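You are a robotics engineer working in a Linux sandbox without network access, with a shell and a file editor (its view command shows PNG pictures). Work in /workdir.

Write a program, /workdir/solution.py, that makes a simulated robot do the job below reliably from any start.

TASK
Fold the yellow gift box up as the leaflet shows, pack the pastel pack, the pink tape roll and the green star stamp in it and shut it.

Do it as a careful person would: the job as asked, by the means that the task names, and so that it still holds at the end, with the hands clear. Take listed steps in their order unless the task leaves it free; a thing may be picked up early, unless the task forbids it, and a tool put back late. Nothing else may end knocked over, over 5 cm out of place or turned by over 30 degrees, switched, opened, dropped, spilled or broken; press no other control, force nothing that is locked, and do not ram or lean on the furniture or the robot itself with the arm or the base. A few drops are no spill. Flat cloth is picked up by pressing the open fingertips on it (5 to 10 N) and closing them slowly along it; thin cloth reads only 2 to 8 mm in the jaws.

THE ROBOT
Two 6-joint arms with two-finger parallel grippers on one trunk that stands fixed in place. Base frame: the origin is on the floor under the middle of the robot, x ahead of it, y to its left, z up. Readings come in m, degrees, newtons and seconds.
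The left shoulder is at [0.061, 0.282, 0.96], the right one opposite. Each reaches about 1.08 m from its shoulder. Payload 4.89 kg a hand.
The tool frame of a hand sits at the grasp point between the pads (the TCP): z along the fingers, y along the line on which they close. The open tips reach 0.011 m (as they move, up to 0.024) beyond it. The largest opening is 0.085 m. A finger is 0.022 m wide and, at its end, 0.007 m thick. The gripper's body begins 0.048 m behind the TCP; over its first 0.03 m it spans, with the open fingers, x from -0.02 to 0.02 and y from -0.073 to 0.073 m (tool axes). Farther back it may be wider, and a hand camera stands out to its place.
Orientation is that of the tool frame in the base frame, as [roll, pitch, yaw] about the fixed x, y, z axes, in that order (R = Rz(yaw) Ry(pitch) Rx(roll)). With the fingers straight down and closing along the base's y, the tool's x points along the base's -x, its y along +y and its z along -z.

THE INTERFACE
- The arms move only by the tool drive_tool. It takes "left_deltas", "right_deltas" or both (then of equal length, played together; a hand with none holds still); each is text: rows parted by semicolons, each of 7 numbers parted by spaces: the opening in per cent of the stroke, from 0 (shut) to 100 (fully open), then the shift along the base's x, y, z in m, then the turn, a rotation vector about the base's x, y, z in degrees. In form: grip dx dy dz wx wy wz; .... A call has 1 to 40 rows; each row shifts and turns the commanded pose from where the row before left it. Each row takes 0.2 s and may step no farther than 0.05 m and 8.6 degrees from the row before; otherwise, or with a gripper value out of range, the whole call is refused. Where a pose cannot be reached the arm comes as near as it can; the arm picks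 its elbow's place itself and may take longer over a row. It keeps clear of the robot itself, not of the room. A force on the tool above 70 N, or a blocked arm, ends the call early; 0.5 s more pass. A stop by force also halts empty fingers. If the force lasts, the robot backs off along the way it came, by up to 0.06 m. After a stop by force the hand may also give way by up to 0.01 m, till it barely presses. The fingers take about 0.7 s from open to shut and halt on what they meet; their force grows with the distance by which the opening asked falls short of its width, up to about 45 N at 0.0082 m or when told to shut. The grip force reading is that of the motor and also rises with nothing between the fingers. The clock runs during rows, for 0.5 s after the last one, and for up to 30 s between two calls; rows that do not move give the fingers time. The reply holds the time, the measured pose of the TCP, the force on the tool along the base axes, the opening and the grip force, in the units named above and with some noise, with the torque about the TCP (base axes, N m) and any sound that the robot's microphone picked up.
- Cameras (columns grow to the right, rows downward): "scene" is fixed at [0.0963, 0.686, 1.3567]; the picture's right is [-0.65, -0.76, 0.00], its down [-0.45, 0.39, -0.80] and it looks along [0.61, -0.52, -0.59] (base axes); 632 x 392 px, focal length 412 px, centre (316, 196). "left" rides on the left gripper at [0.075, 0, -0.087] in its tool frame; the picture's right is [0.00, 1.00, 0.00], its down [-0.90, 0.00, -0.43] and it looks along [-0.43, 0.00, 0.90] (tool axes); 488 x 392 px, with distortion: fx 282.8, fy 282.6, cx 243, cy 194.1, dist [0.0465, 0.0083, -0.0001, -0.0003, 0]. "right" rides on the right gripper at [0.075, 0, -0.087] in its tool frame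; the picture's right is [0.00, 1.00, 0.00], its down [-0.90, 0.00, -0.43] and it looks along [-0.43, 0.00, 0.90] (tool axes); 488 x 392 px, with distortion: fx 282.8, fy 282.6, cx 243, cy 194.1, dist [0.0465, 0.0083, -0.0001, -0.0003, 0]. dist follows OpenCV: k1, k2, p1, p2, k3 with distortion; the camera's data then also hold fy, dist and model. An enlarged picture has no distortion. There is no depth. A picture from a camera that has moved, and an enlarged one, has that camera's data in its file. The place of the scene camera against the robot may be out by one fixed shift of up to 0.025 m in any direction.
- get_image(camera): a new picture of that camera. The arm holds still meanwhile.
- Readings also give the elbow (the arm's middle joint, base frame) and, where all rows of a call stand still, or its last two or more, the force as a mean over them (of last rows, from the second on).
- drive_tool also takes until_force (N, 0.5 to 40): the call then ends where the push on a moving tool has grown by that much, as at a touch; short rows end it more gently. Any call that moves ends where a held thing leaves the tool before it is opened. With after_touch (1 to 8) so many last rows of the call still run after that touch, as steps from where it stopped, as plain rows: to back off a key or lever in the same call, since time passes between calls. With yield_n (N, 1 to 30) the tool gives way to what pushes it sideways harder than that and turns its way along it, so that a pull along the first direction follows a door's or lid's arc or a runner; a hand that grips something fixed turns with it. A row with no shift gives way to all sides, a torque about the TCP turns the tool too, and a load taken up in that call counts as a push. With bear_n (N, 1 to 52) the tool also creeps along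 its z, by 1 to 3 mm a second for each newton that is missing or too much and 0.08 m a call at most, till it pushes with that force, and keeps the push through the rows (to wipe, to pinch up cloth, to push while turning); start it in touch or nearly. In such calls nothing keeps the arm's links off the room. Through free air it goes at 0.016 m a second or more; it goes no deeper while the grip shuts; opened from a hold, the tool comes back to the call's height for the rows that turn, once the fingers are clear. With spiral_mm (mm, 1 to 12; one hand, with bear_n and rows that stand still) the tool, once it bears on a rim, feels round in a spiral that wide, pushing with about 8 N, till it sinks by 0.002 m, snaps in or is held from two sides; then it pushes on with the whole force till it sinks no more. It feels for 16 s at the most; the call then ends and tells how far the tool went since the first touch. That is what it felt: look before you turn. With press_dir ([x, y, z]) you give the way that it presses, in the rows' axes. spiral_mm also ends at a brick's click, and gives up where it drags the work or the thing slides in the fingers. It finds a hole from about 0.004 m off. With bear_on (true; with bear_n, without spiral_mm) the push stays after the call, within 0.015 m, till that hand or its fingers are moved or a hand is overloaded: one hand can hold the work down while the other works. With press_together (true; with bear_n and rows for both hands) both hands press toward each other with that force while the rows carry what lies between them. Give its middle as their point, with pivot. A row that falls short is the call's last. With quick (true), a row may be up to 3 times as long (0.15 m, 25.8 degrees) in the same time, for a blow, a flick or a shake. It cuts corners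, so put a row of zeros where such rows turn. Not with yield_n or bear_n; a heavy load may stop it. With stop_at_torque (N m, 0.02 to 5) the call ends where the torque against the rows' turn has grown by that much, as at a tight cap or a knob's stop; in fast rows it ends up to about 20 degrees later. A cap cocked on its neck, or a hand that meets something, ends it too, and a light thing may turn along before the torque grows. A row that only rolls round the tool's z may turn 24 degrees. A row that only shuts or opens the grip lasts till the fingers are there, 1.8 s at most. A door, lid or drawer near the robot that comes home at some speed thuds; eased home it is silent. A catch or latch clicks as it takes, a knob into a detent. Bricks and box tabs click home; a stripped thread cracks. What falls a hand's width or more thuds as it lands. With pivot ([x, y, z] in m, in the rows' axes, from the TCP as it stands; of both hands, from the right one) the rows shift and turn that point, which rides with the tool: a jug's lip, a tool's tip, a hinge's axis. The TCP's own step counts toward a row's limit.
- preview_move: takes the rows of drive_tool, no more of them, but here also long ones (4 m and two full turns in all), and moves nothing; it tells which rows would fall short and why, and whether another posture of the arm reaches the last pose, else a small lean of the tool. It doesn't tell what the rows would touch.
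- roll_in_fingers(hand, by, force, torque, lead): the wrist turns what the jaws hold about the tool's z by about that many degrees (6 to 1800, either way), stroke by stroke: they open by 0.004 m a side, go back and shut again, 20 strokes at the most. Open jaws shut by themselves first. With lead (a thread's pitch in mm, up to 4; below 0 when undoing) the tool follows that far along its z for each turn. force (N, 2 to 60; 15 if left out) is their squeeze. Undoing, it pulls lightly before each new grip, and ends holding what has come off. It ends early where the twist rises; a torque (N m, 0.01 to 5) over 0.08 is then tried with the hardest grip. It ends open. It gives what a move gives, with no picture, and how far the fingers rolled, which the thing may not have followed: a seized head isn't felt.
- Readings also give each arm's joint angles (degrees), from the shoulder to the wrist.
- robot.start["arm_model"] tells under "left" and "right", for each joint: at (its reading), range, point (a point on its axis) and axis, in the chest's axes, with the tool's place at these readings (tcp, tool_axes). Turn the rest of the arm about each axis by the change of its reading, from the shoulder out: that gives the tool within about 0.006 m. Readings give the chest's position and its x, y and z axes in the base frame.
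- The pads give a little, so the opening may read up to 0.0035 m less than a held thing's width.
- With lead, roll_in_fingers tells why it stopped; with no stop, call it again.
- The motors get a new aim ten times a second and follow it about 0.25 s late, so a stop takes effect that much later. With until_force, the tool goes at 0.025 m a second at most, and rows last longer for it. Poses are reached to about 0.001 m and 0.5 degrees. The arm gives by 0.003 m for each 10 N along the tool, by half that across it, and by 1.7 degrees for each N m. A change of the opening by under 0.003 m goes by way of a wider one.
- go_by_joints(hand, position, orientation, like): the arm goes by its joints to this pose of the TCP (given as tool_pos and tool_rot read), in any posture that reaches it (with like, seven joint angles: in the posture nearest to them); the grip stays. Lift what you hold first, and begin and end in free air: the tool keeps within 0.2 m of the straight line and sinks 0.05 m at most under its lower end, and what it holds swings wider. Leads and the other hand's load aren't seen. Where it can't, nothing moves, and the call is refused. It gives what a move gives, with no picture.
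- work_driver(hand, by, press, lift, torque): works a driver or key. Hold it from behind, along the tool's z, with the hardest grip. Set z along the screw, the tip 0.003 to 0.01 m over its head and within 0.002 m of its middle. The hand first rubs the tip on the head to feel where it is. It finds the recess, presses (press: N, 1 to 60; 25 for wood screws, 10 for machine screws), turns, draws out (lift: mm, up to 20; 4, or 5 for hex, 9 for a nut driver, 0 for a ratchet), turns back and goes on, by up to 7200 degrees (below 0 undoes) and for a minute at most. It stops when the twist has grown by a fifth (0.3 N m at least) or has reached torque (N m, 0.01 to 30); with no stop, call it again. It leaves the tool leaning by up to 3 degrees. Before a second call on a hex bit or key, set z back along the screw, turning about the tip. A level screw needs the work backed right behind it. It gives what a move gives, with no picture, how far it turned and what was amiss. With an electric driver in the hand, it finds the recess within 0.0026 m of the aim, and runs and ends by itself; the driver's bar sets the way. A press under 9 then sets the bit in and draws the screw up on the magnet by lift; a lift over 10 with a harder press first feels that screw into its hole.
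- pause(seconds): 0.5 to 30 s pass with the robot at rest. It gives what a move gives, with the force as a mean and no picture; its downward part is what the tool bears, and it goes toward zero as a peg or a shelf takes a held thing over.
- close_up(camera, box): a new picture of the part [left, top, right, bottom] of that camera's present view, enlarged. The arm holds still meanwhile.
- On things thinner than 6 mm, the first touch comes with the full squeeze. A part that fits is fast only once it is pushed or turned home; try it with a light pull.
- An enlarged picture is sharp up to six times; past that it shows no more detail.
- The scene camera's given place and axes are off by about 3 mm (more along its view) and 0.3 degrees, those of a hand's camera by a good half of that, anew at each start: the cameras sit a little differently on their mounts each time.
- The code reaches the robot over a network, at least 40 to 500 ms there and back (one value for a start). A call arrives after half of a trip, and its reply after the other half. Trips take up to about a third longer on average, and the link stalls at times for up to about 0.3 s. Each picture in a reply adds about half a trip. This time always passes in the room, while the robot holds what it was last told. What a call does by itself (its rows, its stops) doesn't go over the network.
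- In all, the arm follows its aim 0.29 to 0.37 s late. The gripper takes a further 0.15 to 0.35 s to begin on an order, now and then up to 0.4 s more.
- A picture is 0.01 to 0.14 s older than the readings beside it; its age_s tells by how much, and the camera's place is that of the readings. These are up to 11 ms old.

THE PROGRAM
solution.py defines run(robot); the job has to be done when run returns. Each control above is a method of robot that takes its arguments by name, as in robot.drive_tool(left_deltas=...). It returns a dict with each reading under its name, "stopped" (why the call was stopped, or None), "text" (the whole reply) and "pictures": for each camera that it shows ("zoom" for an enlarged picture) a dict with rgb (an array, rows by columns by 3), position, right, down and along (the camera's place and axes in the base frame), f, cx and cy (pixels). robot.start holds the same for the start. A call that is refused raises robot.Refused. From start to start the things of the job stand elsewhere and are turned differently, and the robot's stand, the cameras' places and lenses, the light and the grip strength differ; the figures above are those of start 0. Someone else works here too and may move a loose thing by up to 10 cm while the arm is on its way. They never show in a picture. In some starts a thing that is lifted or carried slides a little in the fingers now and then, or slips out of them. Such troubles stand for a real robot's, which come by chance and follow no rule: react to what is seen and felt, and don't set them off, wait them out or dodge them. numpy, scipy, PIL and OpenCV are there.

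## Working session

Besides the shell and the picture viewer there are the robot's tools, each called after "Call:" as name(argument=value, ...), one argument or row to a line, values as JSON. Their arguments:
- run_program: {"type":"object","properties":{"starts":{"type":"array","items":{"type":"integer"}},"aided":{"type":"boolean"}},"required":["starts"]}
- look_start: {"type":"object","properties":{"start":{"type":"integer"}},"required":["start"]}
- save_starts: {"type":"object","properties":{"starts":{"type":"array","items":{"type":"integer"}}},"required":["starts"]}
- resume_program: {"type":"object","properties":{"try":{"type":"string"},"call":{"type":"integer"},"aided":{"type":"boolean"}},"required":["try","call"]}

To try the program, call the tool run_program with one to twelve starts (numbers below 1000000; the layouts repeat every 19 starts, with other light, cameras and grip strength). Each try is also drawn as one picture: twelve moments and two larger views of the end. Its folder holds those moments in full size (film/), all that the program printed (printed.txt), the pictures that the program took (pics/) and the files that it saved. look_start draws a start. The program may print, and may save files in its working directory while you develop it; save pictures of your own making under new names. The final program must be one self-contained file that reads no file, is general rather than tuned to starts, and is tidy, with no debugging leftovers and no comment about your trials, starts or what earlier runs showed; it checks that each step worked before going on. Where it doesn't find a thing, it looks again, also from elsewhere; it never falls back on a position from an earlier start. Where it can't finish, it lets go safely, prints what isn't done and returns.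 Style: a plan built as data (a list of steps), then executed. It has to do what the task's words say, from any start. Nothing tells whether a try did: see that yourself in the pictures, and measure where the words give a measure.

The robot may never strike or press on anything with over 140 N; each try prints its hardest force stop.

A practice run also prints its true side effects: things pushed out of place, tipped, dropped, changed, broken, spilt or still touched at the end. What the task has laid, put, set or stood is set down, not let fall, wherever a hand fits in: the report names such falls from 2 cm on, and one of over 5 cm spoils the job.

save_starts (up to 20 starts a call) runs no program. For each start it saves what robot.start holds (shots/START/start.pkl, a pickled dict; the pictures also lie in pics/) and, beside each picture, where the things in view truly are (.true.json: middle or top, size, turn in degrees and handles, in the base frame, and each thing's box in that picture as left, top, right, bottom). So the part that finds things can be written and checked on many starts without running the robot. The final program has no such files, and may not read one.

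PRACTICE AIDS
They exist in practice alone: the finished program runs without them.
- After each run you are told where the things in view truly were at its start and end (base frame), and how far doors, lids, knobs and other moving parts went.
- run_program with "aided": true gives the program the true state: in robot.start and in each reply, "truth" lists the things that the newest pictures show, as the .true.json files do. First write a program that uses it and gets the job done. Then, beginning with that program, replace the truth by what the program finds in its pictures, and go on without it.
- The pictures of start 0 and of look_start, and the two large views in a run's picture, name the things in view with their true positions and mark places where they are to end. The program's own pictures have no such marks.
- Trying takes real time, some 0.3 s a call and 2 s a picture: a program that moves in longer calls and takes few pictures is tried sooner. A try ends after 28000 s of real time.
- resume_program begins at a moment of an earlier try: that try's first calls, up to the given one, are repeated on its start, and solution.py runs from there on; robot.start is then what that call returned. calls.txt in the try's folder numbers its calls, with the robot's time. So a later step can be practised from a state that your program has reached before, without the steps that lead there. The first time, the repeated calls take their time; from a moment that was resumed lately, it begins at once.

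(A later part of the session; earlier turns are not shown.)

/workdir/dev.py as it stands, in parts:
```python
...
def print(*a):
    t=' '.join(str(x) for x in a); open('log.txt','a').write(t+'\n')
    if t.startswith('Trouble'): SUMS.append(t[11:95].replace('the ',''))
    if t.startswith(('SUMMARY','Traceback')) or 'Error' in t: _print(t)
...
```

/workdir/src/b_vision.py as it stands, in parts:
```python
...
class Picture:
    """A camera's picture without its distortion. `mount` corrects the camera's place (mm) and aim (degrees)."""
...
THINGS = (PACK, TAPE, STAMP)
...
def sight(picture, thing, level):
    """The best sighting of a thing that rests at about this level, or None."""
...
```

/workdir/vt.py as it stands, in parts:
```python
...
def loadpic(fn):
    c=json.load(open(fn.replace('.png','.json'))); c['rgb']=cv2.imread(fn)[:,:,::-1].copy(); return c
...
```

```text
truly, at the start (base frame, m): yellow gift box middle [0.821, 0.201, 0.741], turned 1.0 degrees; pastel pack middle [0.742, -0.244, 0.754], turned -164.0 degrees; yellow gift box inside top [0.821, 0.203, 0.743], turned 1.0 degrees; pink tape roll middle [0.706, -0.159, 0.754], turned -170.0 degrees; green star stamp middle [0.732, -0.091, 0.755], turned 178.0 degrees; yellow gift box left back ear middle [0.692, 0.321, 0.741], turned to 0.0 degrees (shut 90.0, open 0.0); yellow gift box left lid wing middle [0.7, 0.442, 0.741], turned to 0.0 degrees (shut 90.0, open 0.0); yellow gift box left side middle [0.693, 0.199, 0.741], turned to 0.0 degrees (shut 90.0, open 0.0); yellow gift box back wall middle [0.819, 0.324, 0.741], turned to -0.0 degrees (shut 90.0, open 0.0); yellow gift box lid middle [0.817, 0.441, 0.741], turned to 0.0 degrees (shut 90.0, open 0.0); wooden board middle [0.73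, -0.18, 0.745], turned -170.0 degrees; yellow gift box left front ear middle [0.695, 0.077, 0.741], turned to -0.0 degrees (shut 90.0, open 0.0); yellow gift box lid flap middle [0.815, 0.553, 0.741], turned to 0.0 degrees (shut 90.0, open 0.0); yellow gift box right back ear middle [0.946, 0.325, 0.741], turned to 0.0 degrees (shut 90.0, open 0.0); yellow gift box right lid wing middle [0.934, 0.446, 0.741], turned to 0.0 degrees (shut 90.0, open 0.0); yellow gift box front wall middle [0.822, 0.079, 0.741], turned to -0.0 degrees (shut 90.0, open 0.0)
truly, at the end (base frame, m): yellow gift box middle [0.717, 0.181, 0.741], turned 11.0 degrees; yellow gift box wall top middle [0.735, 0.09, 0.793], turned to 86.1 degrees (shut 90.0, open 0.0); yellow gift box lid flap middle [0.733, 0.098, 0.773], turned to 87.7 degrees (shut 90.0, open 0.0); yellow gift box front wall middle [0.735, 0.086, 0.767], turned to 89.4 degrees (shut 90.0, open 0.0); yellow gift box inner wall middle [0.734, 0.093, 0.768], turned to 93.1 degrees (shut 90.0, open 0.0); yellow gift box lid middle [0.715, 0.188, 0.793], turned to 92.0 degrees (shut 90.0, open 0.0); yellow gift box left lid wing middle [0.625, 0.167, 0.773], turned to 100.8 degrees (shut 90.0, open 0.0); yellow gift box right lid wing middle [0.81, 0.203, 0.773], turned to 94.8 degrees (shut 90.0, open 0.0); yellow gift box left side middle [0.617, 0.162, 0.767], turned to 89.8 degrees (shut 90.0, open 0.0); yellow gift box right side middle [0.817, 0.201, 0.767], turned to 89.5 degrees (shut 90.0, open 0.0); yellow gift box back wall middle [0.698, 0.277, 0.767], turned to 87.6 degrees (shut 90.0, open 0.0); wooden board middle [0.728, -0.17, 0.745], turned -170.0 degrees; leaflet middle [1.101, 0.194, 0.873], turned -90.0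 degrees
truly, parts that move: yellow gift box left back ear turns from 90 (shut) to 0 (open) degrees: 0 at the start, -51.6 to 157.1 on the way, 90 at the end; yellow gift box left lid wing turns from 90 (shut) to 0 (open) degrees: 0 at the start, -0.1 to 172 on the way, 100.8 at the end; yellow gift box left side turns from 90 (shut) to 0 (open) degrees: 0 at the start, 0 to 152.7 on the way, 89.8 at the end; yellow gift box back wall turns from 90 (shut) to 0 (open) degrees: -0 at the start, -0.4 to 90.6 on the way, 87.6 at the end; yellow gift box lid turns from 90 (shut) to 0 (open) degrees: 0 at the start, -1.3 to 92 on the way, 92 at the end; yellow gift box left front ear turns from 90 (shut) to 0 (open) degrees: -0 at the start, -51.6 to 152.4 on the way, 89.6 at the end; yellow gift box lid flap turns from 90 (shut) to 0 (open) degrees: 0 at the start, -3.9 to 134.5 on the way, 87.7 at the end; yellow gift box right back ear turns from 90 (shut) to 0 (open) degrees: 0 at the start, -38.7 to 157.6 on the way, 90.5 at the end
Trouble in 'pack the pink tape roll': the fingers missed the pink tape roll
The box is folded, packed and shut.

start 107: the program ran to its end; ended at 628 s after 257 calls; force stops 0; side effects: none; picture: runs/053_start107/film.png
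truly, at the start (base frame, m): yellow gift box middle [0.691, 0.284, 0.741], turned 6.0 degrees; pastel pack middle [0.602, -0.055, 0.754], turned 108.0 degrees; yellow gift box inside top [0.691, 0.286, 0.743], turned 6.0 degrees; pink tape roll middle [0.685, -0.016, 0.754], turned 102.0 degrees; green star stamp middle [0.755, -0.04, 0.755], turned 90.0 degrees; wooden board middle [0.665, -0.041, 0.745], turned 102.0 degrees; yellow gift box left back ear middle [0.552, 0.392, 0.741], turned to 0.0 degrees (shut 90.0, open 0.0); yellow gift box back wall middle [0.679, 0.405, 0.741], turned to -0.0 degrees (shut 90.0, open 0.0); yellow gift box left lid wing middle [0.55, 0.513, 0.741], turned to 0.0 degrees (shut 90.0, open 0.0); yellow gift box lid middle [0.667, 0.522, 0.741], turned to 0.0 degrees (shut 90.0, open 0.0); yellow gift box inner wall middle [0.709, 0.105, 0.741], turned to 0.0 degrees (shut 90.0, open 0.0); yellow gift box left side middle [0.564, 0.271, 0.741], turned to 0.0 degrees (shut 90.0, open 0.0); yellow gift box left front ear middle [0.577, 0.149, 0.741], turned to -0.0 degrees (shut 90.0, open 0.0); yellow gift box wall top middle [0.706, 0.133, 0.741], turned to -0.0 degrees (shut 90.0, open 0.0); yellow face cloth middle [0.691, -0.37, 0.755]; yellow gift box right back ear middle [0.805, 0.418, 0.741], turned to 0.0 degrees (shut 90.0, open 0.0)
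truly, at the end (base frame, m): yellow gift box middle [0.642, 0.214, 0.741], turned 13.0 degrees; yellow gift box wall top middle [0.662, 0.123, 0.793], turned to 87.0 degrees (shut 90.0, open 0.0); yellow gift box lid flap middle [0.661, 0.131, 0.775], turned to 88.3 degrees (shut 90.0, open 0.0); yellow gift box front wall middle [0.663, 0.119, 0.767], turned to 89.4 degrees (shut 90.0, open 0.0); yellow gift box inner wall middle [0.662, 0.126, 0.768], turned to 92.2 degrees (shut 90.0, open 0.0); yellow gift box lid middle [0.64, 0.221, 0.795], turned to 91.2 degrees (shut 90.0, open 0.0); yellow gift box left lid wing middle [0.547, 0.196, 0.775], turned to 92.9 degrees (shut 90.0, open 0.0); yellow gift box right lid wing middle [0.732, 0.238, 0.775], turned to 99.9 degrees (shut 90.0, open 0.0); yellow gift box left side middle [0.543, 0.191, 0.767], turned to 89.8 degrees (shut 90.0, open 0.0); wooden board middle [0.665, -0.041, 0.745], turned 102.0 degrees; yellow gift box right side middle [0.741, 0.236, 0.767], turned to 89.5 degrees (shut 90.0, open 0.0); yellow gift box back wall middle [0.62, 0.309, 0.767], turned to 87.5 degrees (shut 90.0, open 0.0); leaflet middle [1.012, 0.345, 0.873], turned -96.0 degrees
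truly, parts that move: yellow gift box left back ear turns from 90 (shut) to 0 (open) degrees: 0 at the start, -54.7 to 159.3 on the way, 90.5 at the end; yellow gift box back wall turns from 90 (shut) to 0 (open) degrees: -0 at the start, -0.1 to 90.6 on the way, 87.5 at the end; yellow gift box left lid wing turns from 90 (shut) to 0 (open) degrees: 0 at the start, -0.1 to 158.8 on the way, 92.9 at the end; yellow gift box lid turns from 90 (shut) to 0 (open) degrees: 0 at the start, -1.4 to 91.6 on the way, 91.2 at the end; yellow gift box inner wall turns from 90 (shut) to 0 (open) degrees: 0 at the start, 0 to 106.8 on the way, 92.2 at the end; yellow gift box left side turns from 90 (shut) to 0 (open) degrees: 0 at the start, 0 to 153.6 on the way, 89.8 at the end; yellow gift box left front ear turns from 90 (shut) to 0 (open) degrees: -0 at the start, -54.7 to 152.7 on the way, 89.6 at the end; yellow gift box wall top turns from 90 (shut) to 0 (open) degrees: -0 at the start, -0 to 97.4 on the way, 87 at the end
Trouble in 'raise the front wall': the front wall stands at -3 degrees
The box is folded, packed and shut.

start 108: the program ran to its end; ended at 648 s after 239 calls; force stops 0; side effects: none; picture: runs/053_start108/film.png
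truly, at the start (base frame, m): yellow gift box middle [0.695, 0.188, 0.741], turned 1.0 degrees; pastel pack middle [0.778, -0.142, 0.754], turned 94.0 degrees; yellow gift box inside top [0.695, 0.19, 0.743], turned 1.0 degrees; pink tape roll middle [0.869, -0.124, 0.754], turned 88.0 degrees; green star stamp middle [0.931, -0.164, 0.755], turned 76.0 degrees; yellow gift box left back ear middle [0.566, 0.308, 0.741], turned to 0.0 degrees (shut 90.0, open 0.0); yellow gift box left lid wing middle [0.575, 0.429, 0.741], turned to 0.0 degrees (shut 90.0, open 0.0); yellow gift box back wall middle [0.693, 0.31, 0.741], turned to -0.0 degrees (shut 90.0, open 0.0); yellow gift box lid middle [0.692, 0.427, 0.741], turned to 0.0 degrees (shut 90.0, open 0.0); wooden board middle [0.843, -0.144, 0.745], turned 88.0 degrees; yellow face cloth middle [0.741, -0.47, 0.755]; yellow gift box left side middle [0.568, 0.186, 0.741], turned to -0.0 degrees (shut 90.0, open 0.0); yellow gift box inner wall middle [0.697, 0.008, 0.741], turned to 0.0 degrees (shut 90.0, open 0.0); yellow gift box wall top middle [0.697, 0.037, 0.741], turned to -0.0 degrees (shut 90.0, open 0.0); yellow gift box lid flap middle [0.691, 0.54, 0.741], turned to 0.0 degrees (shut 90.0, open 0.0); yellow gift box left front ear middle [0.569, 0.064, 0.741], turned to -0.0 degrees (shut 90.0, open 0.0)
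truly, at the end (base frame, m): yellow gift box middle [0.649, 0.181, 0.741], turned 12.0 degrees; yellow gift box wall top middle [0.668, 0.089, 0.793], turned to 87.2 degrees (shut 90.0, open 0.0); yellow gift box lid flap middle [0.666, 0.097, 0.774], turned to 87.9 degrees (shut 90.0, open 0.0); yellow gift box front wall middle [0.668, 0.086, 0.767], turned to 89.4 degrees (shut 90.0, open 0.0); yellow gift box inner wall middle [0.667, 0.093, 0.768], turned to 91.9 degrees (shut 90.0, open 0.0); yellow gift box lid middle [0.647, 0.188, 0.794], turned to 91.7 degrees (shut 90.0, open 0.0); yellow gift box left lid wing middle [0.555, 0.165, 0.774], turned to 95.4 degrees (shut 90.0, open 0.0); yellow gift box right lid wing middle [0.741, 0.204, 0.774], turned to 95.2 degrees (shut 90.0, open 0.0); yellow gift box left side middle [0.549, 0.16, 0.767], turned to 89.9 degrees (shut 90.0, open 0.0); yellow gift box right side middle [0.748, 0.202, 0.767], turned to 89.8 degrees (shut 90.0, open 0.0); yellow gift box back wall middle [0.629, 0.277, 0.767], turned to 87.6 degrees (shut 90.0, open 0.0); wooden board middle [0.844, -0.143, 0.745], turned 88.0 degrees; leaflet middle [1.048, 0.246, 0.873], turned -92.0 degrees
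truly, parts that move: yellow gift box left back ear turns from 90 (shut) to 0 (open) degrees: 0 at the start, -53.5 to 158.8 on the way, 90.4 at the end; yellow gift box left lid wing turns from 90 (shut) to 0 (open) degrees: 0 at the start, -0.1 to 162.8 on the way, 95.4 at the end; yellow gift box back wall turns from 90 (shut) to 0 (open) degrees: -0 at the start, -0.1 to 90.6 on the way, 87.6 at the end; yellow gift box lid turns from 90 (shut) to 0 (open) degrees: 0 at the start, -1.4 to 91.8 on the way, 91.7 at the end; yellow gift box left side turns from 90 (shut) to 0 (open) degrees: -0 at the start, -0.1 to 153.2 on the way, 89.9 at the end; yellow gift box inner wall turns from 90 (shut) to 0 (open) degrees: 0 at the start, 0 to 109.7 on the way, 91.9 at the end; yellow gift box wall top turns from 90 (shut) to 0 (open) degrees: -0 at the start, -0 to 96.8 on the way, 87.2 at the end; yellow gift box lid flap turns from 90 (shut) to 0 (open) degrees: 0 at the start, -3.5 to 134.5 on the way, 87.9 at the end
The box is folded, packed and shut.

start 109: the program ran to its end; ended at 628 s after 234 calls; force stops 0; side effects: none; picture: runs/053_start109/film.png
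truly, at the start (base frame, m): yellow gift box middle [0.787, 0.127, 0.741], turned -1.0 degrees; pastel pack middle [0.858, -0.157, 0.754], turned -75.0 degrees; yellow gift box inside top [0.787, 0.129, 0.743], turned -1.0 degrees; pink tape roll middle [0.772, -0.191, 0.754], turned -81.0 degrees; green star stamp middle [0.704, -0.163, 0.755], turned -93.0 degrees; yellow gift box left lid wing middle [0.674, 0.372, 0.741], turned to 0.0 degrees (shut 90.0, open 0.0); yellow gift box left back ear middle [0.662, 0.251, 0.741], turned to 0.0 degrees (shut 90.0, open 0.0); yellow gift box lid middle [0.791, 0.366, 0.741], turned to 0.0 degrees (shut 90.0, open 0.0); yellow gift box back wall middle [0.789, 0.249, 0.741], turned to -0.0 degrees (shut 90.0, open 0.0); yellow face cloth middle [0.791, -0.52, 0.755]; yellow gift box left side middle [0.66, 0.129, 0.741], turned to 0.0 degrees (shut 90.0, open 0.0); yellow gift box lid flap middle [0.793, 0.479, 0.741], turned to 0.0 degrees (shut 90.0, open 0.0); wooden board middle [0.794, -0.167, 0.745], turned -81.0 degrees; yellow gift box right lid wing middle [0.908, 0.368, 0.741], turned to 0.0 degrees (shut 90.0, open 0.0); yellow gift box right back ear middle [0.916, 0.246, 0.741], turned to 0.0 degrees (shut 90.0, open 0.0); yellow gift box right side middle [0.914, 0.125, 0.741], turned to 0.0 degrees (shut 90.0, open 0.0)
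truly, at the end (base frame, m): yellow gift box middle [0.715, 0.176, 0.741], turned 12.0 degrees; yellow gift box wall top middle [0.734, 0.084, 0.793], turned to 86.8 degrees (shut 90.0, open 0.0); yellow gift box lid flap middle [0.733, 0.092, 0.773], turned to 87.7 degrees (shut 90.0, open 0.0); yellow gift box front wall middle [0.735, 0.081, 0.767], turned to 89.4 degrees (shut 90.0, open 0.0); yellow gift box inner wall middle [0.734, 0.088, 0.768], turned to 92.4 degrees (shut 90.0, open 0.0); yellow gift box lid middle [0.714, 0.183, 0.793], turned to 92.0 degrees (shut 90.0, open 0.0); yellow gift box left lid wing middle [0.623, 0.16, 0.773], turned to 99.7 degrees (shut 90.0, open 0.0); yellow gift box right lid wing middle [0.806, 0.199, 0.773], turned to 98.8 degrees (shut 90.0, open 0.0); yellow gift box left side middle [0.616, 0.155, 0.767], turned to 89.9 degrees (shut 90.0, open 0.0); yellow gift box right side middle [0.814, 0.197, 0.767], turned to 90.0 degrees (shut 90.0, open 0.0); yellow gift box back wall middle [0.695, 0.271, 0.767], turned to 87.6 degrees (shut 90.0, open 0.0); wooden board middle [0.794, -0.167, 0.745], turned -81.0 degrees; leaflet middle [1.11, 0.176, 0.873], turned -104.0 degrees
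truly, parts that move: yellow gift box left lid wing turns from 90 (shut) to 0 (open) degrees: 0 at the start, -0.3 to 169.1 on the way, 99.7 at the end; yellow gift box left back ear turns from 90 (shut) to 0 (open) degrees: 0 at the start, -52.8 to 156.3 on the way, 90.4 at the end; yellow gift box lid turns from 90 (shut) to 0 (open) degrees: 0 at the start, -1.3 to 92 on the way, 92 at the end; yellow gift box back wall turns from 90 (shut) to 0 (open) degrees: -0 at the start, -0 to 90.6 on the way, 87.6 at the end; yellow gift box left side turns from 90 (shut) to 0 (open) degrees: 0 at the start, 0 to 153.1 on the way, 89.9 at the end; yellow gift box lid flap turns from 90 (shut) to 0 (open) degrees: 0 at the start, -4.5 to 134.3 on the way, 87.7 at the end; yellow gift box right lid wing turns from 90 (shut) to 0 (open) degrees: 0 at the start, 0 to 167.6 on the way, 98.8 at the end; yellow gift box right back ear turns from 90 (shut) to 0 (open) degrees: 0 at the start, -31.4 to 159.9 on the way, 92.7 at the end
The box is folded, packed and shut.

start 110: the program ran to its end; ended at 657 s after 256 calls; force stops 0; side effects: none; picture: runs/053_start110/film.png
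truly, at the start (base frame, m): yellow gift box middle [0.816, 0.216, 0.741], turned 2.0 degrees; pastel pack middle [0.841, -0.188, 0.754], turned -38.0 degrees; yellow gift box inside top [0.816, 0.218, 0.743], turned 2.0 degrees; pink tape roll middle [0.793, -0.267, 0.754], turned -44.0 degrees; green star stamp middle [0.722, -0.286, 0.755], turned -56.0 degrees; yellow gift box left back ear middle [0.684, 0.333, 0.741], turned to 0.0 degrees (shut 90.0, open 0.0); yellow gift box left side middle [0.689, 0.212, 0.741], turned to 0.0 degrees (shut 90.0, open 0.0); yellow gift box back wall middle [0.811, 0.338, 0.741], turned to -0.0 degrees (shut 90.0, open 0.0); yellow gift box left lid wing middle [0.69, 0.455, 0.741], turned to 0.0 degrees (shut 90.0, open 0.0); yellow gift box lid middle [0.807, 0.455, 0.741], turned to 0.0 degrees (shut 90.0, open 0.0); yellow gift box left front ear middle [0.693, 0.089, 0.741], turned to -0.0 degrees (shut 90.0, open 0.0); yellow gift box front wall middle [0.82, 0.094, 0.741], turned to -0.0 degrees (shut 90.0, open 0.0); wooden board middle [0.796, -0.235, 0.745], turned -44.0 degrees; yellow gift box right back ear middle [0.938, 0.343, 0.741], turned to 0.0 degrees (shut 90.0, open 0.0); yellow gift box right side middle [0.943, 0.221, 0.741], turned to 0.0 degrees (shut 90.0, open 0.0); yellow gift box wall top middle [0.821, 0.065, 0.741], turned to -0.0 degrees (shut 90.0, open 0.0)
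truly, at the end (base frame, m): yellow gift box wall top middle [0.738, 0.085, 0.793], turned to 86.5 degrees (shut 90.0, open 0.0); yellow gift box lid flap middle [0.736, 0.093, 0.771], turned to 87.5 degrees (shut 90.0, open 0.0); yellow gift box front wall middle [0.739, 0.082, 0.767], turned to 89.4 degrees (shut 90.0, open 0.0); yellow gift box inner wall middle [0.737, 0.089, 0.768], turned to 92.7 degrees (shut 90.0, open 0.0); yellow gift box lid middle [0.717, 0.184, 0.792], turned to 92.3 degrees (shut 90.0, open 0.0); yellow gift box right lid wing middle [0.809, 0.199, 0.773], turned to 100.9 degrees (shut 90.0, open 0.0); yellow gift box left lid wing middle [0.625, 0.161, 0.773], turned to 96.6 degrees (shut 90.0, open 0.0); yellow gift box left side middle [0.619, 0.156, 0.767], turned to 89.9 degrees (shut 90.0, open 0.0); yellow gift box right side middle [0.818, 0.198, 0.767], turned to 89.6 degrees (shut 90.0, open 0.0); yellow gift box back wall middle [0.698, 0.272, 0.767], turned to 87.7 degrees (shut 90.0, open 0.0); wooden board middle [0.796, -0.235, 0.745], turned -44.0 degrees; leaflet middle [1.067, 0.217, 0.873], turned -91.0 degrees
truly, parts that move: yellow gift box left back ear turns from 90 (shut) to 0 (open) degrees: 0 at the start, -54.6 to 153.5 on the way, 89.5 at the end; yellow gift box left side turns from 90 (shut) to 0 (open) degrees: 0 at the start, 0 to 153.6 on the way, 89.9 at the end; yellow gift box back wall turns from 90 (shut) to 0 (open) degrees: -0 at the start, -2.6 to 90.6 on the way, 87.7 at the end; yellow gift box left lid wing turns from 90 (shut) to 0 (open) degrees: 0 at the start, -0.3 to 166.5 on the way, 96.6 at the end; yellow gift box lid turns from 90 (shut) to 0 (open) degrees: 0 at the start,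 -1.3 to 92.3 on the way, 92.3 at the end; yellow gift box left front ear turns from 90 (shut) to 0 (open) degrees: -0 at the start, -54.7 to 151.3 on the way, 89.6 at the end; yellow gift box front wall turns from 90 (shut) to 0 (open) degrees: -0 at the start, -0.1 to 90.5 on the way, 89.4 at the end; yellow gift box right back ear turns from 90 (shut) to 0 (open) degrees: 0 at the start, -27.9 to 162 on the way, 93.8 at the end
Trouble in 'pack the pastel pack': the pastel pack slipped out of the fingers
The box is folded, packed and shut.

start 111: the program ran to its end; ended at 646 s after 244 calls; force stops 0; side effects: none; picture: runs/053_start111/film.png
truly, at the start (base frame, m): yellow gift box middle [0.834, 0.148, 0.741], turned 10.0 degrees; pastel pack middle [0.875, -0.132, 0.754], turned -77.0 degrees; yellow gift box inside top [0.833, 0.149, 0.743], turned 10.0 degrees; pink tape roll middle [0.789, -0.163, 0.754], turned -83.0 degrees; green star stamp middle [0.721, -0.133, 0.755], turned -95.0 degrees; yellow gift box left back ear middle [0.688, 0.246, 0.741], turned to 0.0 degrees (shut 90.0, open 0.0); yellow gift box left side middle [0.708, 0.126, 0.741], turned to 0.0 degrees (shut 90.0, open 0.0); yellow gift box left lid wing middle [0.676, 0.367, 0.741], turned to 0.0 degrees (shut 90.0, open 0.0); yellow gift box left front ear middle [0.729, 0.005, 0.741], turned to -0.0 degrees (shut 90.0, open 0.0); wooden board middle [0.811, -0.14, 0.745], turned -83.0 degrees; yellow gift box back wall middle [0.813, 0.268, 0.741], turned to -0.0 degrees (shut 90.0, open 0.0)
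truly, at the end (base frame, m): yellow gift box middle [0.713, 0.18, 0.741], turned 13.0 degrees; yellow gift box wall top middle [0.733, 0.089, 0.793], turned to 83.8 degrees (shut 90.0, open 0.0); yellow gift box lid flap middle [0.731, 0.097, 0.771], turned to 87.3 degrees (shut 90.0, open 0.0); yellow gift box front wall middle [0.734, 0.085, 0.767], turned to 89.5 degrees (shut 90.0, open 0.0); yellow gift box inner wall middle [0.732, 0.092, 0.768], turned to 95.4 degrees (shut 90.0, open 0.0); yellow gift box lid middle [0.711, 0.187, 0.792], turned to 92.4 degrees (shut 90.0, open 0.0); yellow gift box right lid wing middle [0.805, 0.204, 0.772], turned to 94.0 degrees (shut 90.0, open 0.0); yellow gift box left lid wing middle [0.618, 0.163, 0.772], turned to 93.8 degrees (shut 90.0, open 0.0); yellow gift box right side middle [0.812, 0.202, 0.767], turned to 89.5 degrees (shut 90.0, open 0.0); yellow gift box left side middle [0.613, 0.158, 0.767], turned to 89.8 degrees (shut 90.0, open 0.0); yellow gift box back wall middle [0.691, 0.275, 0.767], turned to 87.6 degrees (shut 90.0, open 0.0); wooden board middle [0.811, -0.14, 0.745], turned -83.0 degrees; leaflet middle [1.112, 0.201, 0.873], turned -88.0 degrees
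truly, parts that move: yellow gift box left back ear turns from 90 (shut) to 0 (open) degrees: 0 at the start, -53.4 to 157.2 on the way, 93.6 at the end; yellow gift box left side turns from 90 (shut) to 0 (open) degrees: 0 at the start, 0 to 153.2 on the way, 89.8 at the end; yellow gift box left lid wing turns from 90 (shut) to 0 (open) degrees: 0 at the start, -0.3 to 159.6 on the way, 93.8 at the end; yellow gift box left front ear turns from 90 (shut) to 0 (open) degrees: -0 at the start, -53.4 to 152.2 on the way, 89.6 at the end; yellow gift box back wall turns from 90 (shut) to 0 (open) degrees: -0 at the start, -0.4 to 90.6 on the way, 87.6 at the end; yellow gift box lid turns from 90 (shut) to 0 (open) degrees: 0 at the start, -1.4 to 92.4 on the way, 92.4 at the end; yellow gift box right back ear turns from 90 (shut) to 0 (open) degrees: 0 at the start, -47.2 to 159.6 on the way, 90.1 at the end; yellow gift box right lid wing turns from 90 (shut) to 0 (open) degrees: 0 at the start, 0 to 159.9 on the way, 94 at the end
The box is folded, packed and shut.
```

```bash
cd /workdir && cmp solution.py runs/053_start100/solution.py && echo same; python3 - <<'E'
import glob,cv2,numpy as np
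ims=[]
for s in range(100,112):
    f=sorted(glob.glob(f'runs/053_start{s}/pics/*_right.png'))[-1]
    im=cv2.resize(cv2.imread(f),None,fx=.7,fy=.7,interpolation=cv2.INTER_AREA); cv2.putText(im,str(s),(4,18),0,.6,(255,255,255),2); ims.append(im)
cv2.imwrite('tmp/m.png',np.vstack([np.hstack(ims[i:i+4]) for i in (0,4,8)]))
E
for s in 101 105 106; do ls runs/053_start$s/pics | grep png | tail -28 | sed 's/.png//' | tr '\n' ' '; echo; done
```

```text
same
156_left 158_left 177_left 191_left 202_left 204_left 207_right 209_right 216_left 224_right 225_left 226_left 228_right 230_right 244_left 246_right 248_right 255_left 263_right 264_left 265_left 267_right 269_right 276_left 283_right 284_left 285_left 305_left 
200_left 202_left 204_right 207_right 209_right 211_right 213_right 215_right 217_right 219_right 222_right 229_left 237_right 238_left 239_left 241_right 243_right 249_left 257_right 258_left 259_left 261_right 263_right 269_left 277_right 278_left 279_left 298_left 
154_left 156_left 172_left 186_left 196_left 198_left 200_right 202_right 210_left 217_right 219_left 220_left 222_right 224_right 237_left 239_right 241_right 247_left 255_right 256_left 257_left 259_right 261_right 267_left 275_right 276_left 277_left 297_left 
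```

View /workdir/tmp/m.png

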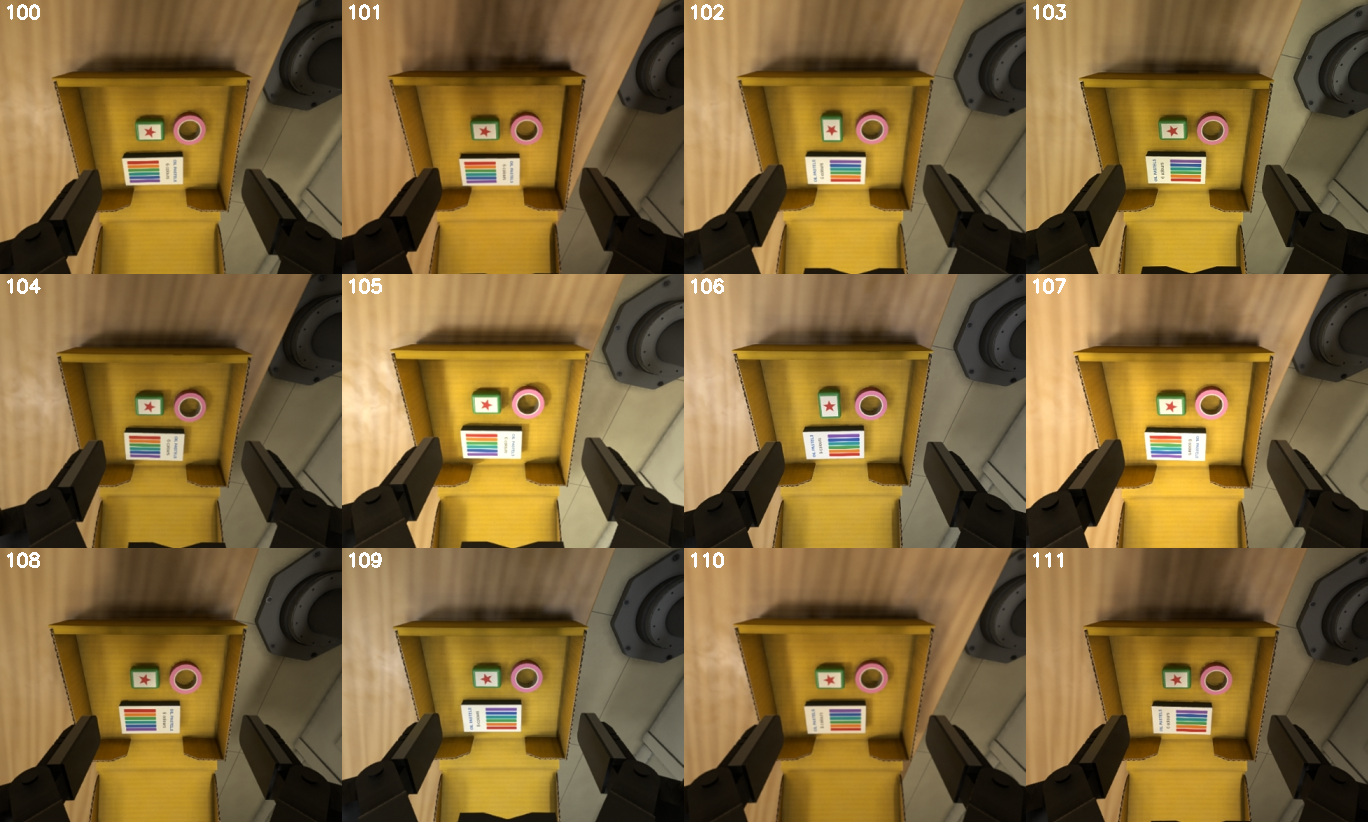

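```bash
cd /workdir && python3 - <<'E'
import glob,cv2,numpy as np
ims=[]
for s,ns in ((101,(228,230,246,248)),(106,(222,224,239,241)),(105,(204,207,209,211,213,215,217,219))):
  for n in ns:
    f=f'runs/053_start{s}/pics/{n}_right.png'
    im=cv2.resize(cv2.imread(f),None,fx=.7,fy=.7,interpolation=cv2.INTER_AREA); cv2.putText(im,f'{s} #{n}',(4,18),0,.6,(255,255,255),2); ims.append(im)
cv2.imwrite('tmp/m.png',np.vstack([np.hstack(ims[i:i+4]) for i in (0,4,8,12)]))
E
python3 - <<'E'
from vt import *
for s,ns in ((101,(228,230,246,248)),(106,(222,224,239,241)),(105,(204,207,209,211,213,215,217,219,222))):
  for n in ns:
    p=Picture(loadpic(f'runs/053_start{s}/pics/{n}_right.png')); o=[]
    for t in THINGS:
        x=sight(p,t,745)
        if x: o.append('%s %s %s %.0f %.2f'%(t.name.split()[-1],np.round(x.frame.origin[:2]),x.size,x.frame.yaw,x.score))
    print(s,n,np.round(p.position),*o,sep=' | ')
E
```

```text
101 | 228 | [ 622. -201. 1110.] | roll [ 700. -151.] (44, 44, 16) 0 0.93 | stamp [750. -97.] (40, 30, 18) 65 0.88
101 | 230 | [ 594. -207.  903.] | roll [ 701. -150.] (44, 44, 16) 0 0.79 | stamp [752. -96.] (40, 30, 18) 65 0.84
101 | 246 | [ 625. -199. 1111.] | roll [ 683. -218.] (44, 44, 16) 0 0.94 | stamp [751. -95.] (40, 30, 18) 65 0.88
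101 | 248 | [ 573. -246.  902.] | roll [ 685. -216.] (44, 44, 16) 0 0.77 | stamp [752. -97.] (40, 30, 18) 65 0.68
106 | 222 | [ 624. -202. 1110.] | roll [ 706. -159.] (44, 44, 16) 0 0.93 | stamp [732. -90.] (40, 30, 18) -90 0.90
106 | 224 | [ 594. -189.  902.] | roll [ 708. -159.] (44, 44, 16) 0 0.83 | stamp [734. -89.] (40, 30, 18) -90 0.89
106 | 239 | [ 625. -201. 1110.] | roll [ 761. -205.] (44, 44, 16) 0 0.92 | stamp [731. -79.] (40, 30, 18) 85 0.92
106 | 241 | [ 650. -235.  900.] | roll [ 763. -203.] (44, 44, 16) 0 0.84 | stamp [731. -79.] (40, 30, 18) 85 0.78
105 | 204 | [ 623. -201. 1111.] | pack [ 665. -174.] (90, 50, 16) 50 0.88 | roll [721. -97.] (44, 44, 16) 0 0.91 | stamp [792. -83.] (40, 30, 18) 30 0.90
105 | 207 | [ 592. -262.  902.] | roll [722. -97.] (44, 44, 16) 0 0.77 | stamp [792. -83.] (40, 30, 18) 30 0.83
105 | 209 | [ 623. -199. 1110.] | pack [ 666. -173.] (90, 50, 16) 50 0.91 | roll [720. -98.] (44, 44, 16) 0 0.92 | stamp [793. -83.] (40, 30, 18) 30 0.89
105 | 211 | [ 591. -261.  901.] | roll [722. -97.] (44, 44, 16) 0 0.77 | stamp [794. -83.] (40, 30, 18) 30 0.82
105 | 213 | [ 623. -201. 1110.] | pack [ 666. -174.] (90, 50, 16) 50 0.90 | roll [721. -96.] (44, 44, 16) 0 0.92 | stamp [793. -83.] (40, 30, 18) 30 0.90
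105 | 215 | [ 592. -262.  902.] | roll [722. -97.] (44, 44, 16) 0 0.77 | stamp [794. -83.] (40, 30, 18) 30 0.81
105 | 217 | [ 623. -200. 1110.] | pack [ 666. -174.] (90, 50, 16) 50 0.91 | roll [720. -98.] (44, 44, 16) 0 0.93 | stamp [793. -83.] (40, 30, 18) 30 0.89
105 | 219 | [ 592. -261.  900.] | roll [722. -97.] (44, 44, 16) 0 0.78 | stamp [793. -85.] (40, 30, 18) 35 0.79
105 | 222 | [ 623. -200. 1110.] | pack [ 666. -173.] (90, 50, 16) 50 0.90 | roll [721. -97.] (44, 44, 16) 0 0.91 | stamp [793. -83.] (40, 30, 18) 30 0.90
```

View /workdir/tmp/m.png

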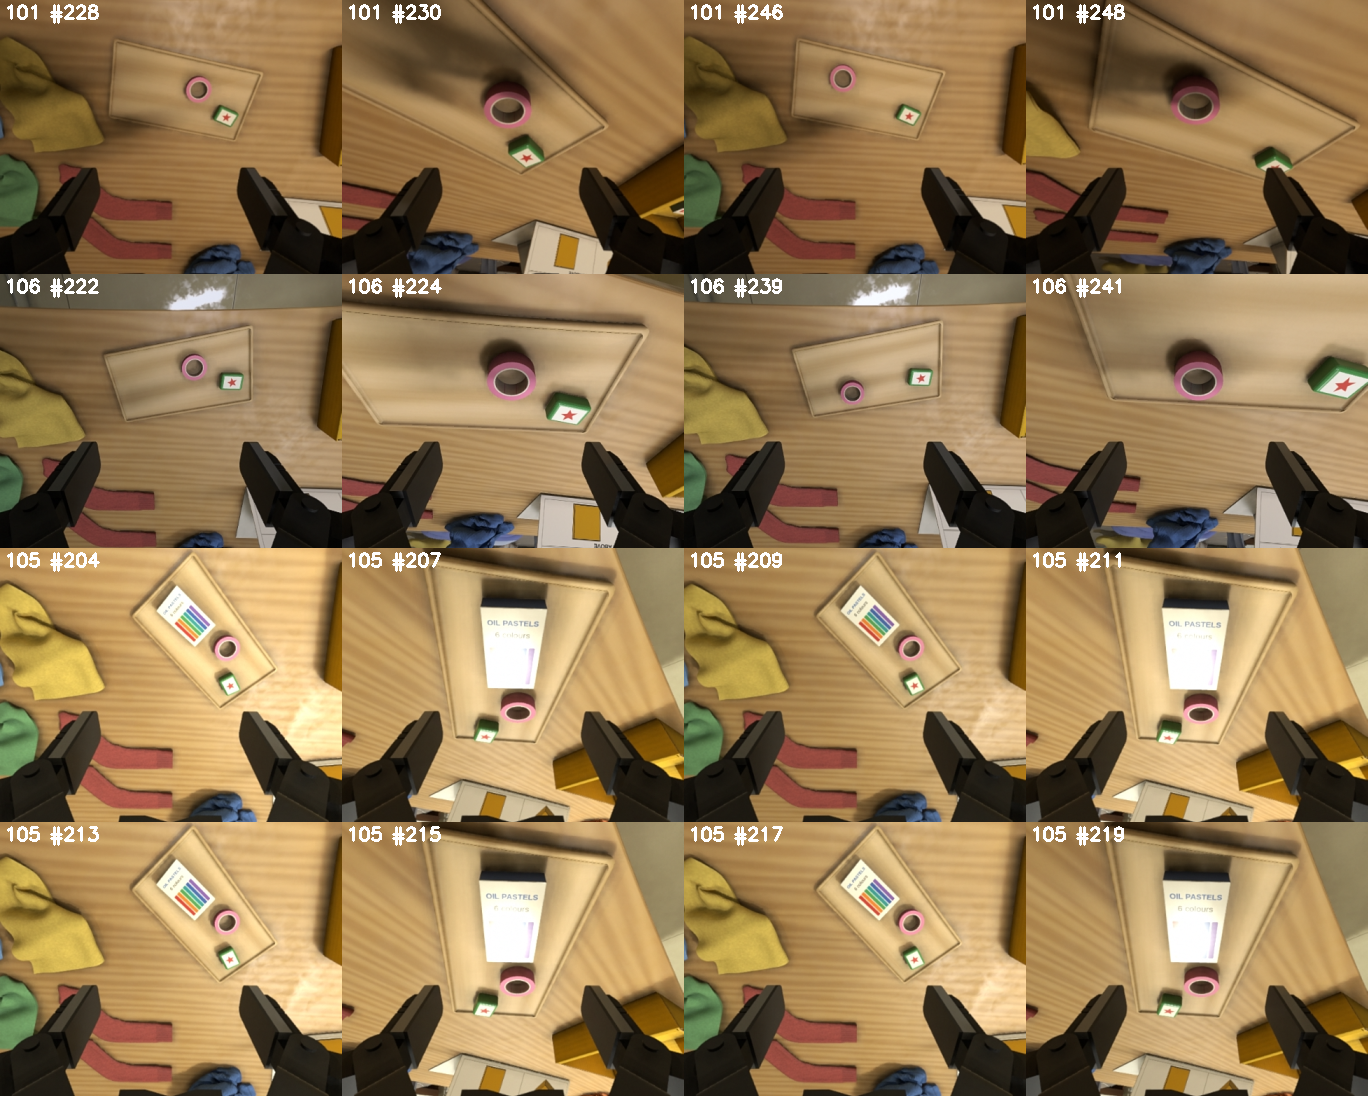

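```bash
cd /workdir
cmp solution.py bak/053/solution.py && echo unchanged
```

```text
unchanged
```

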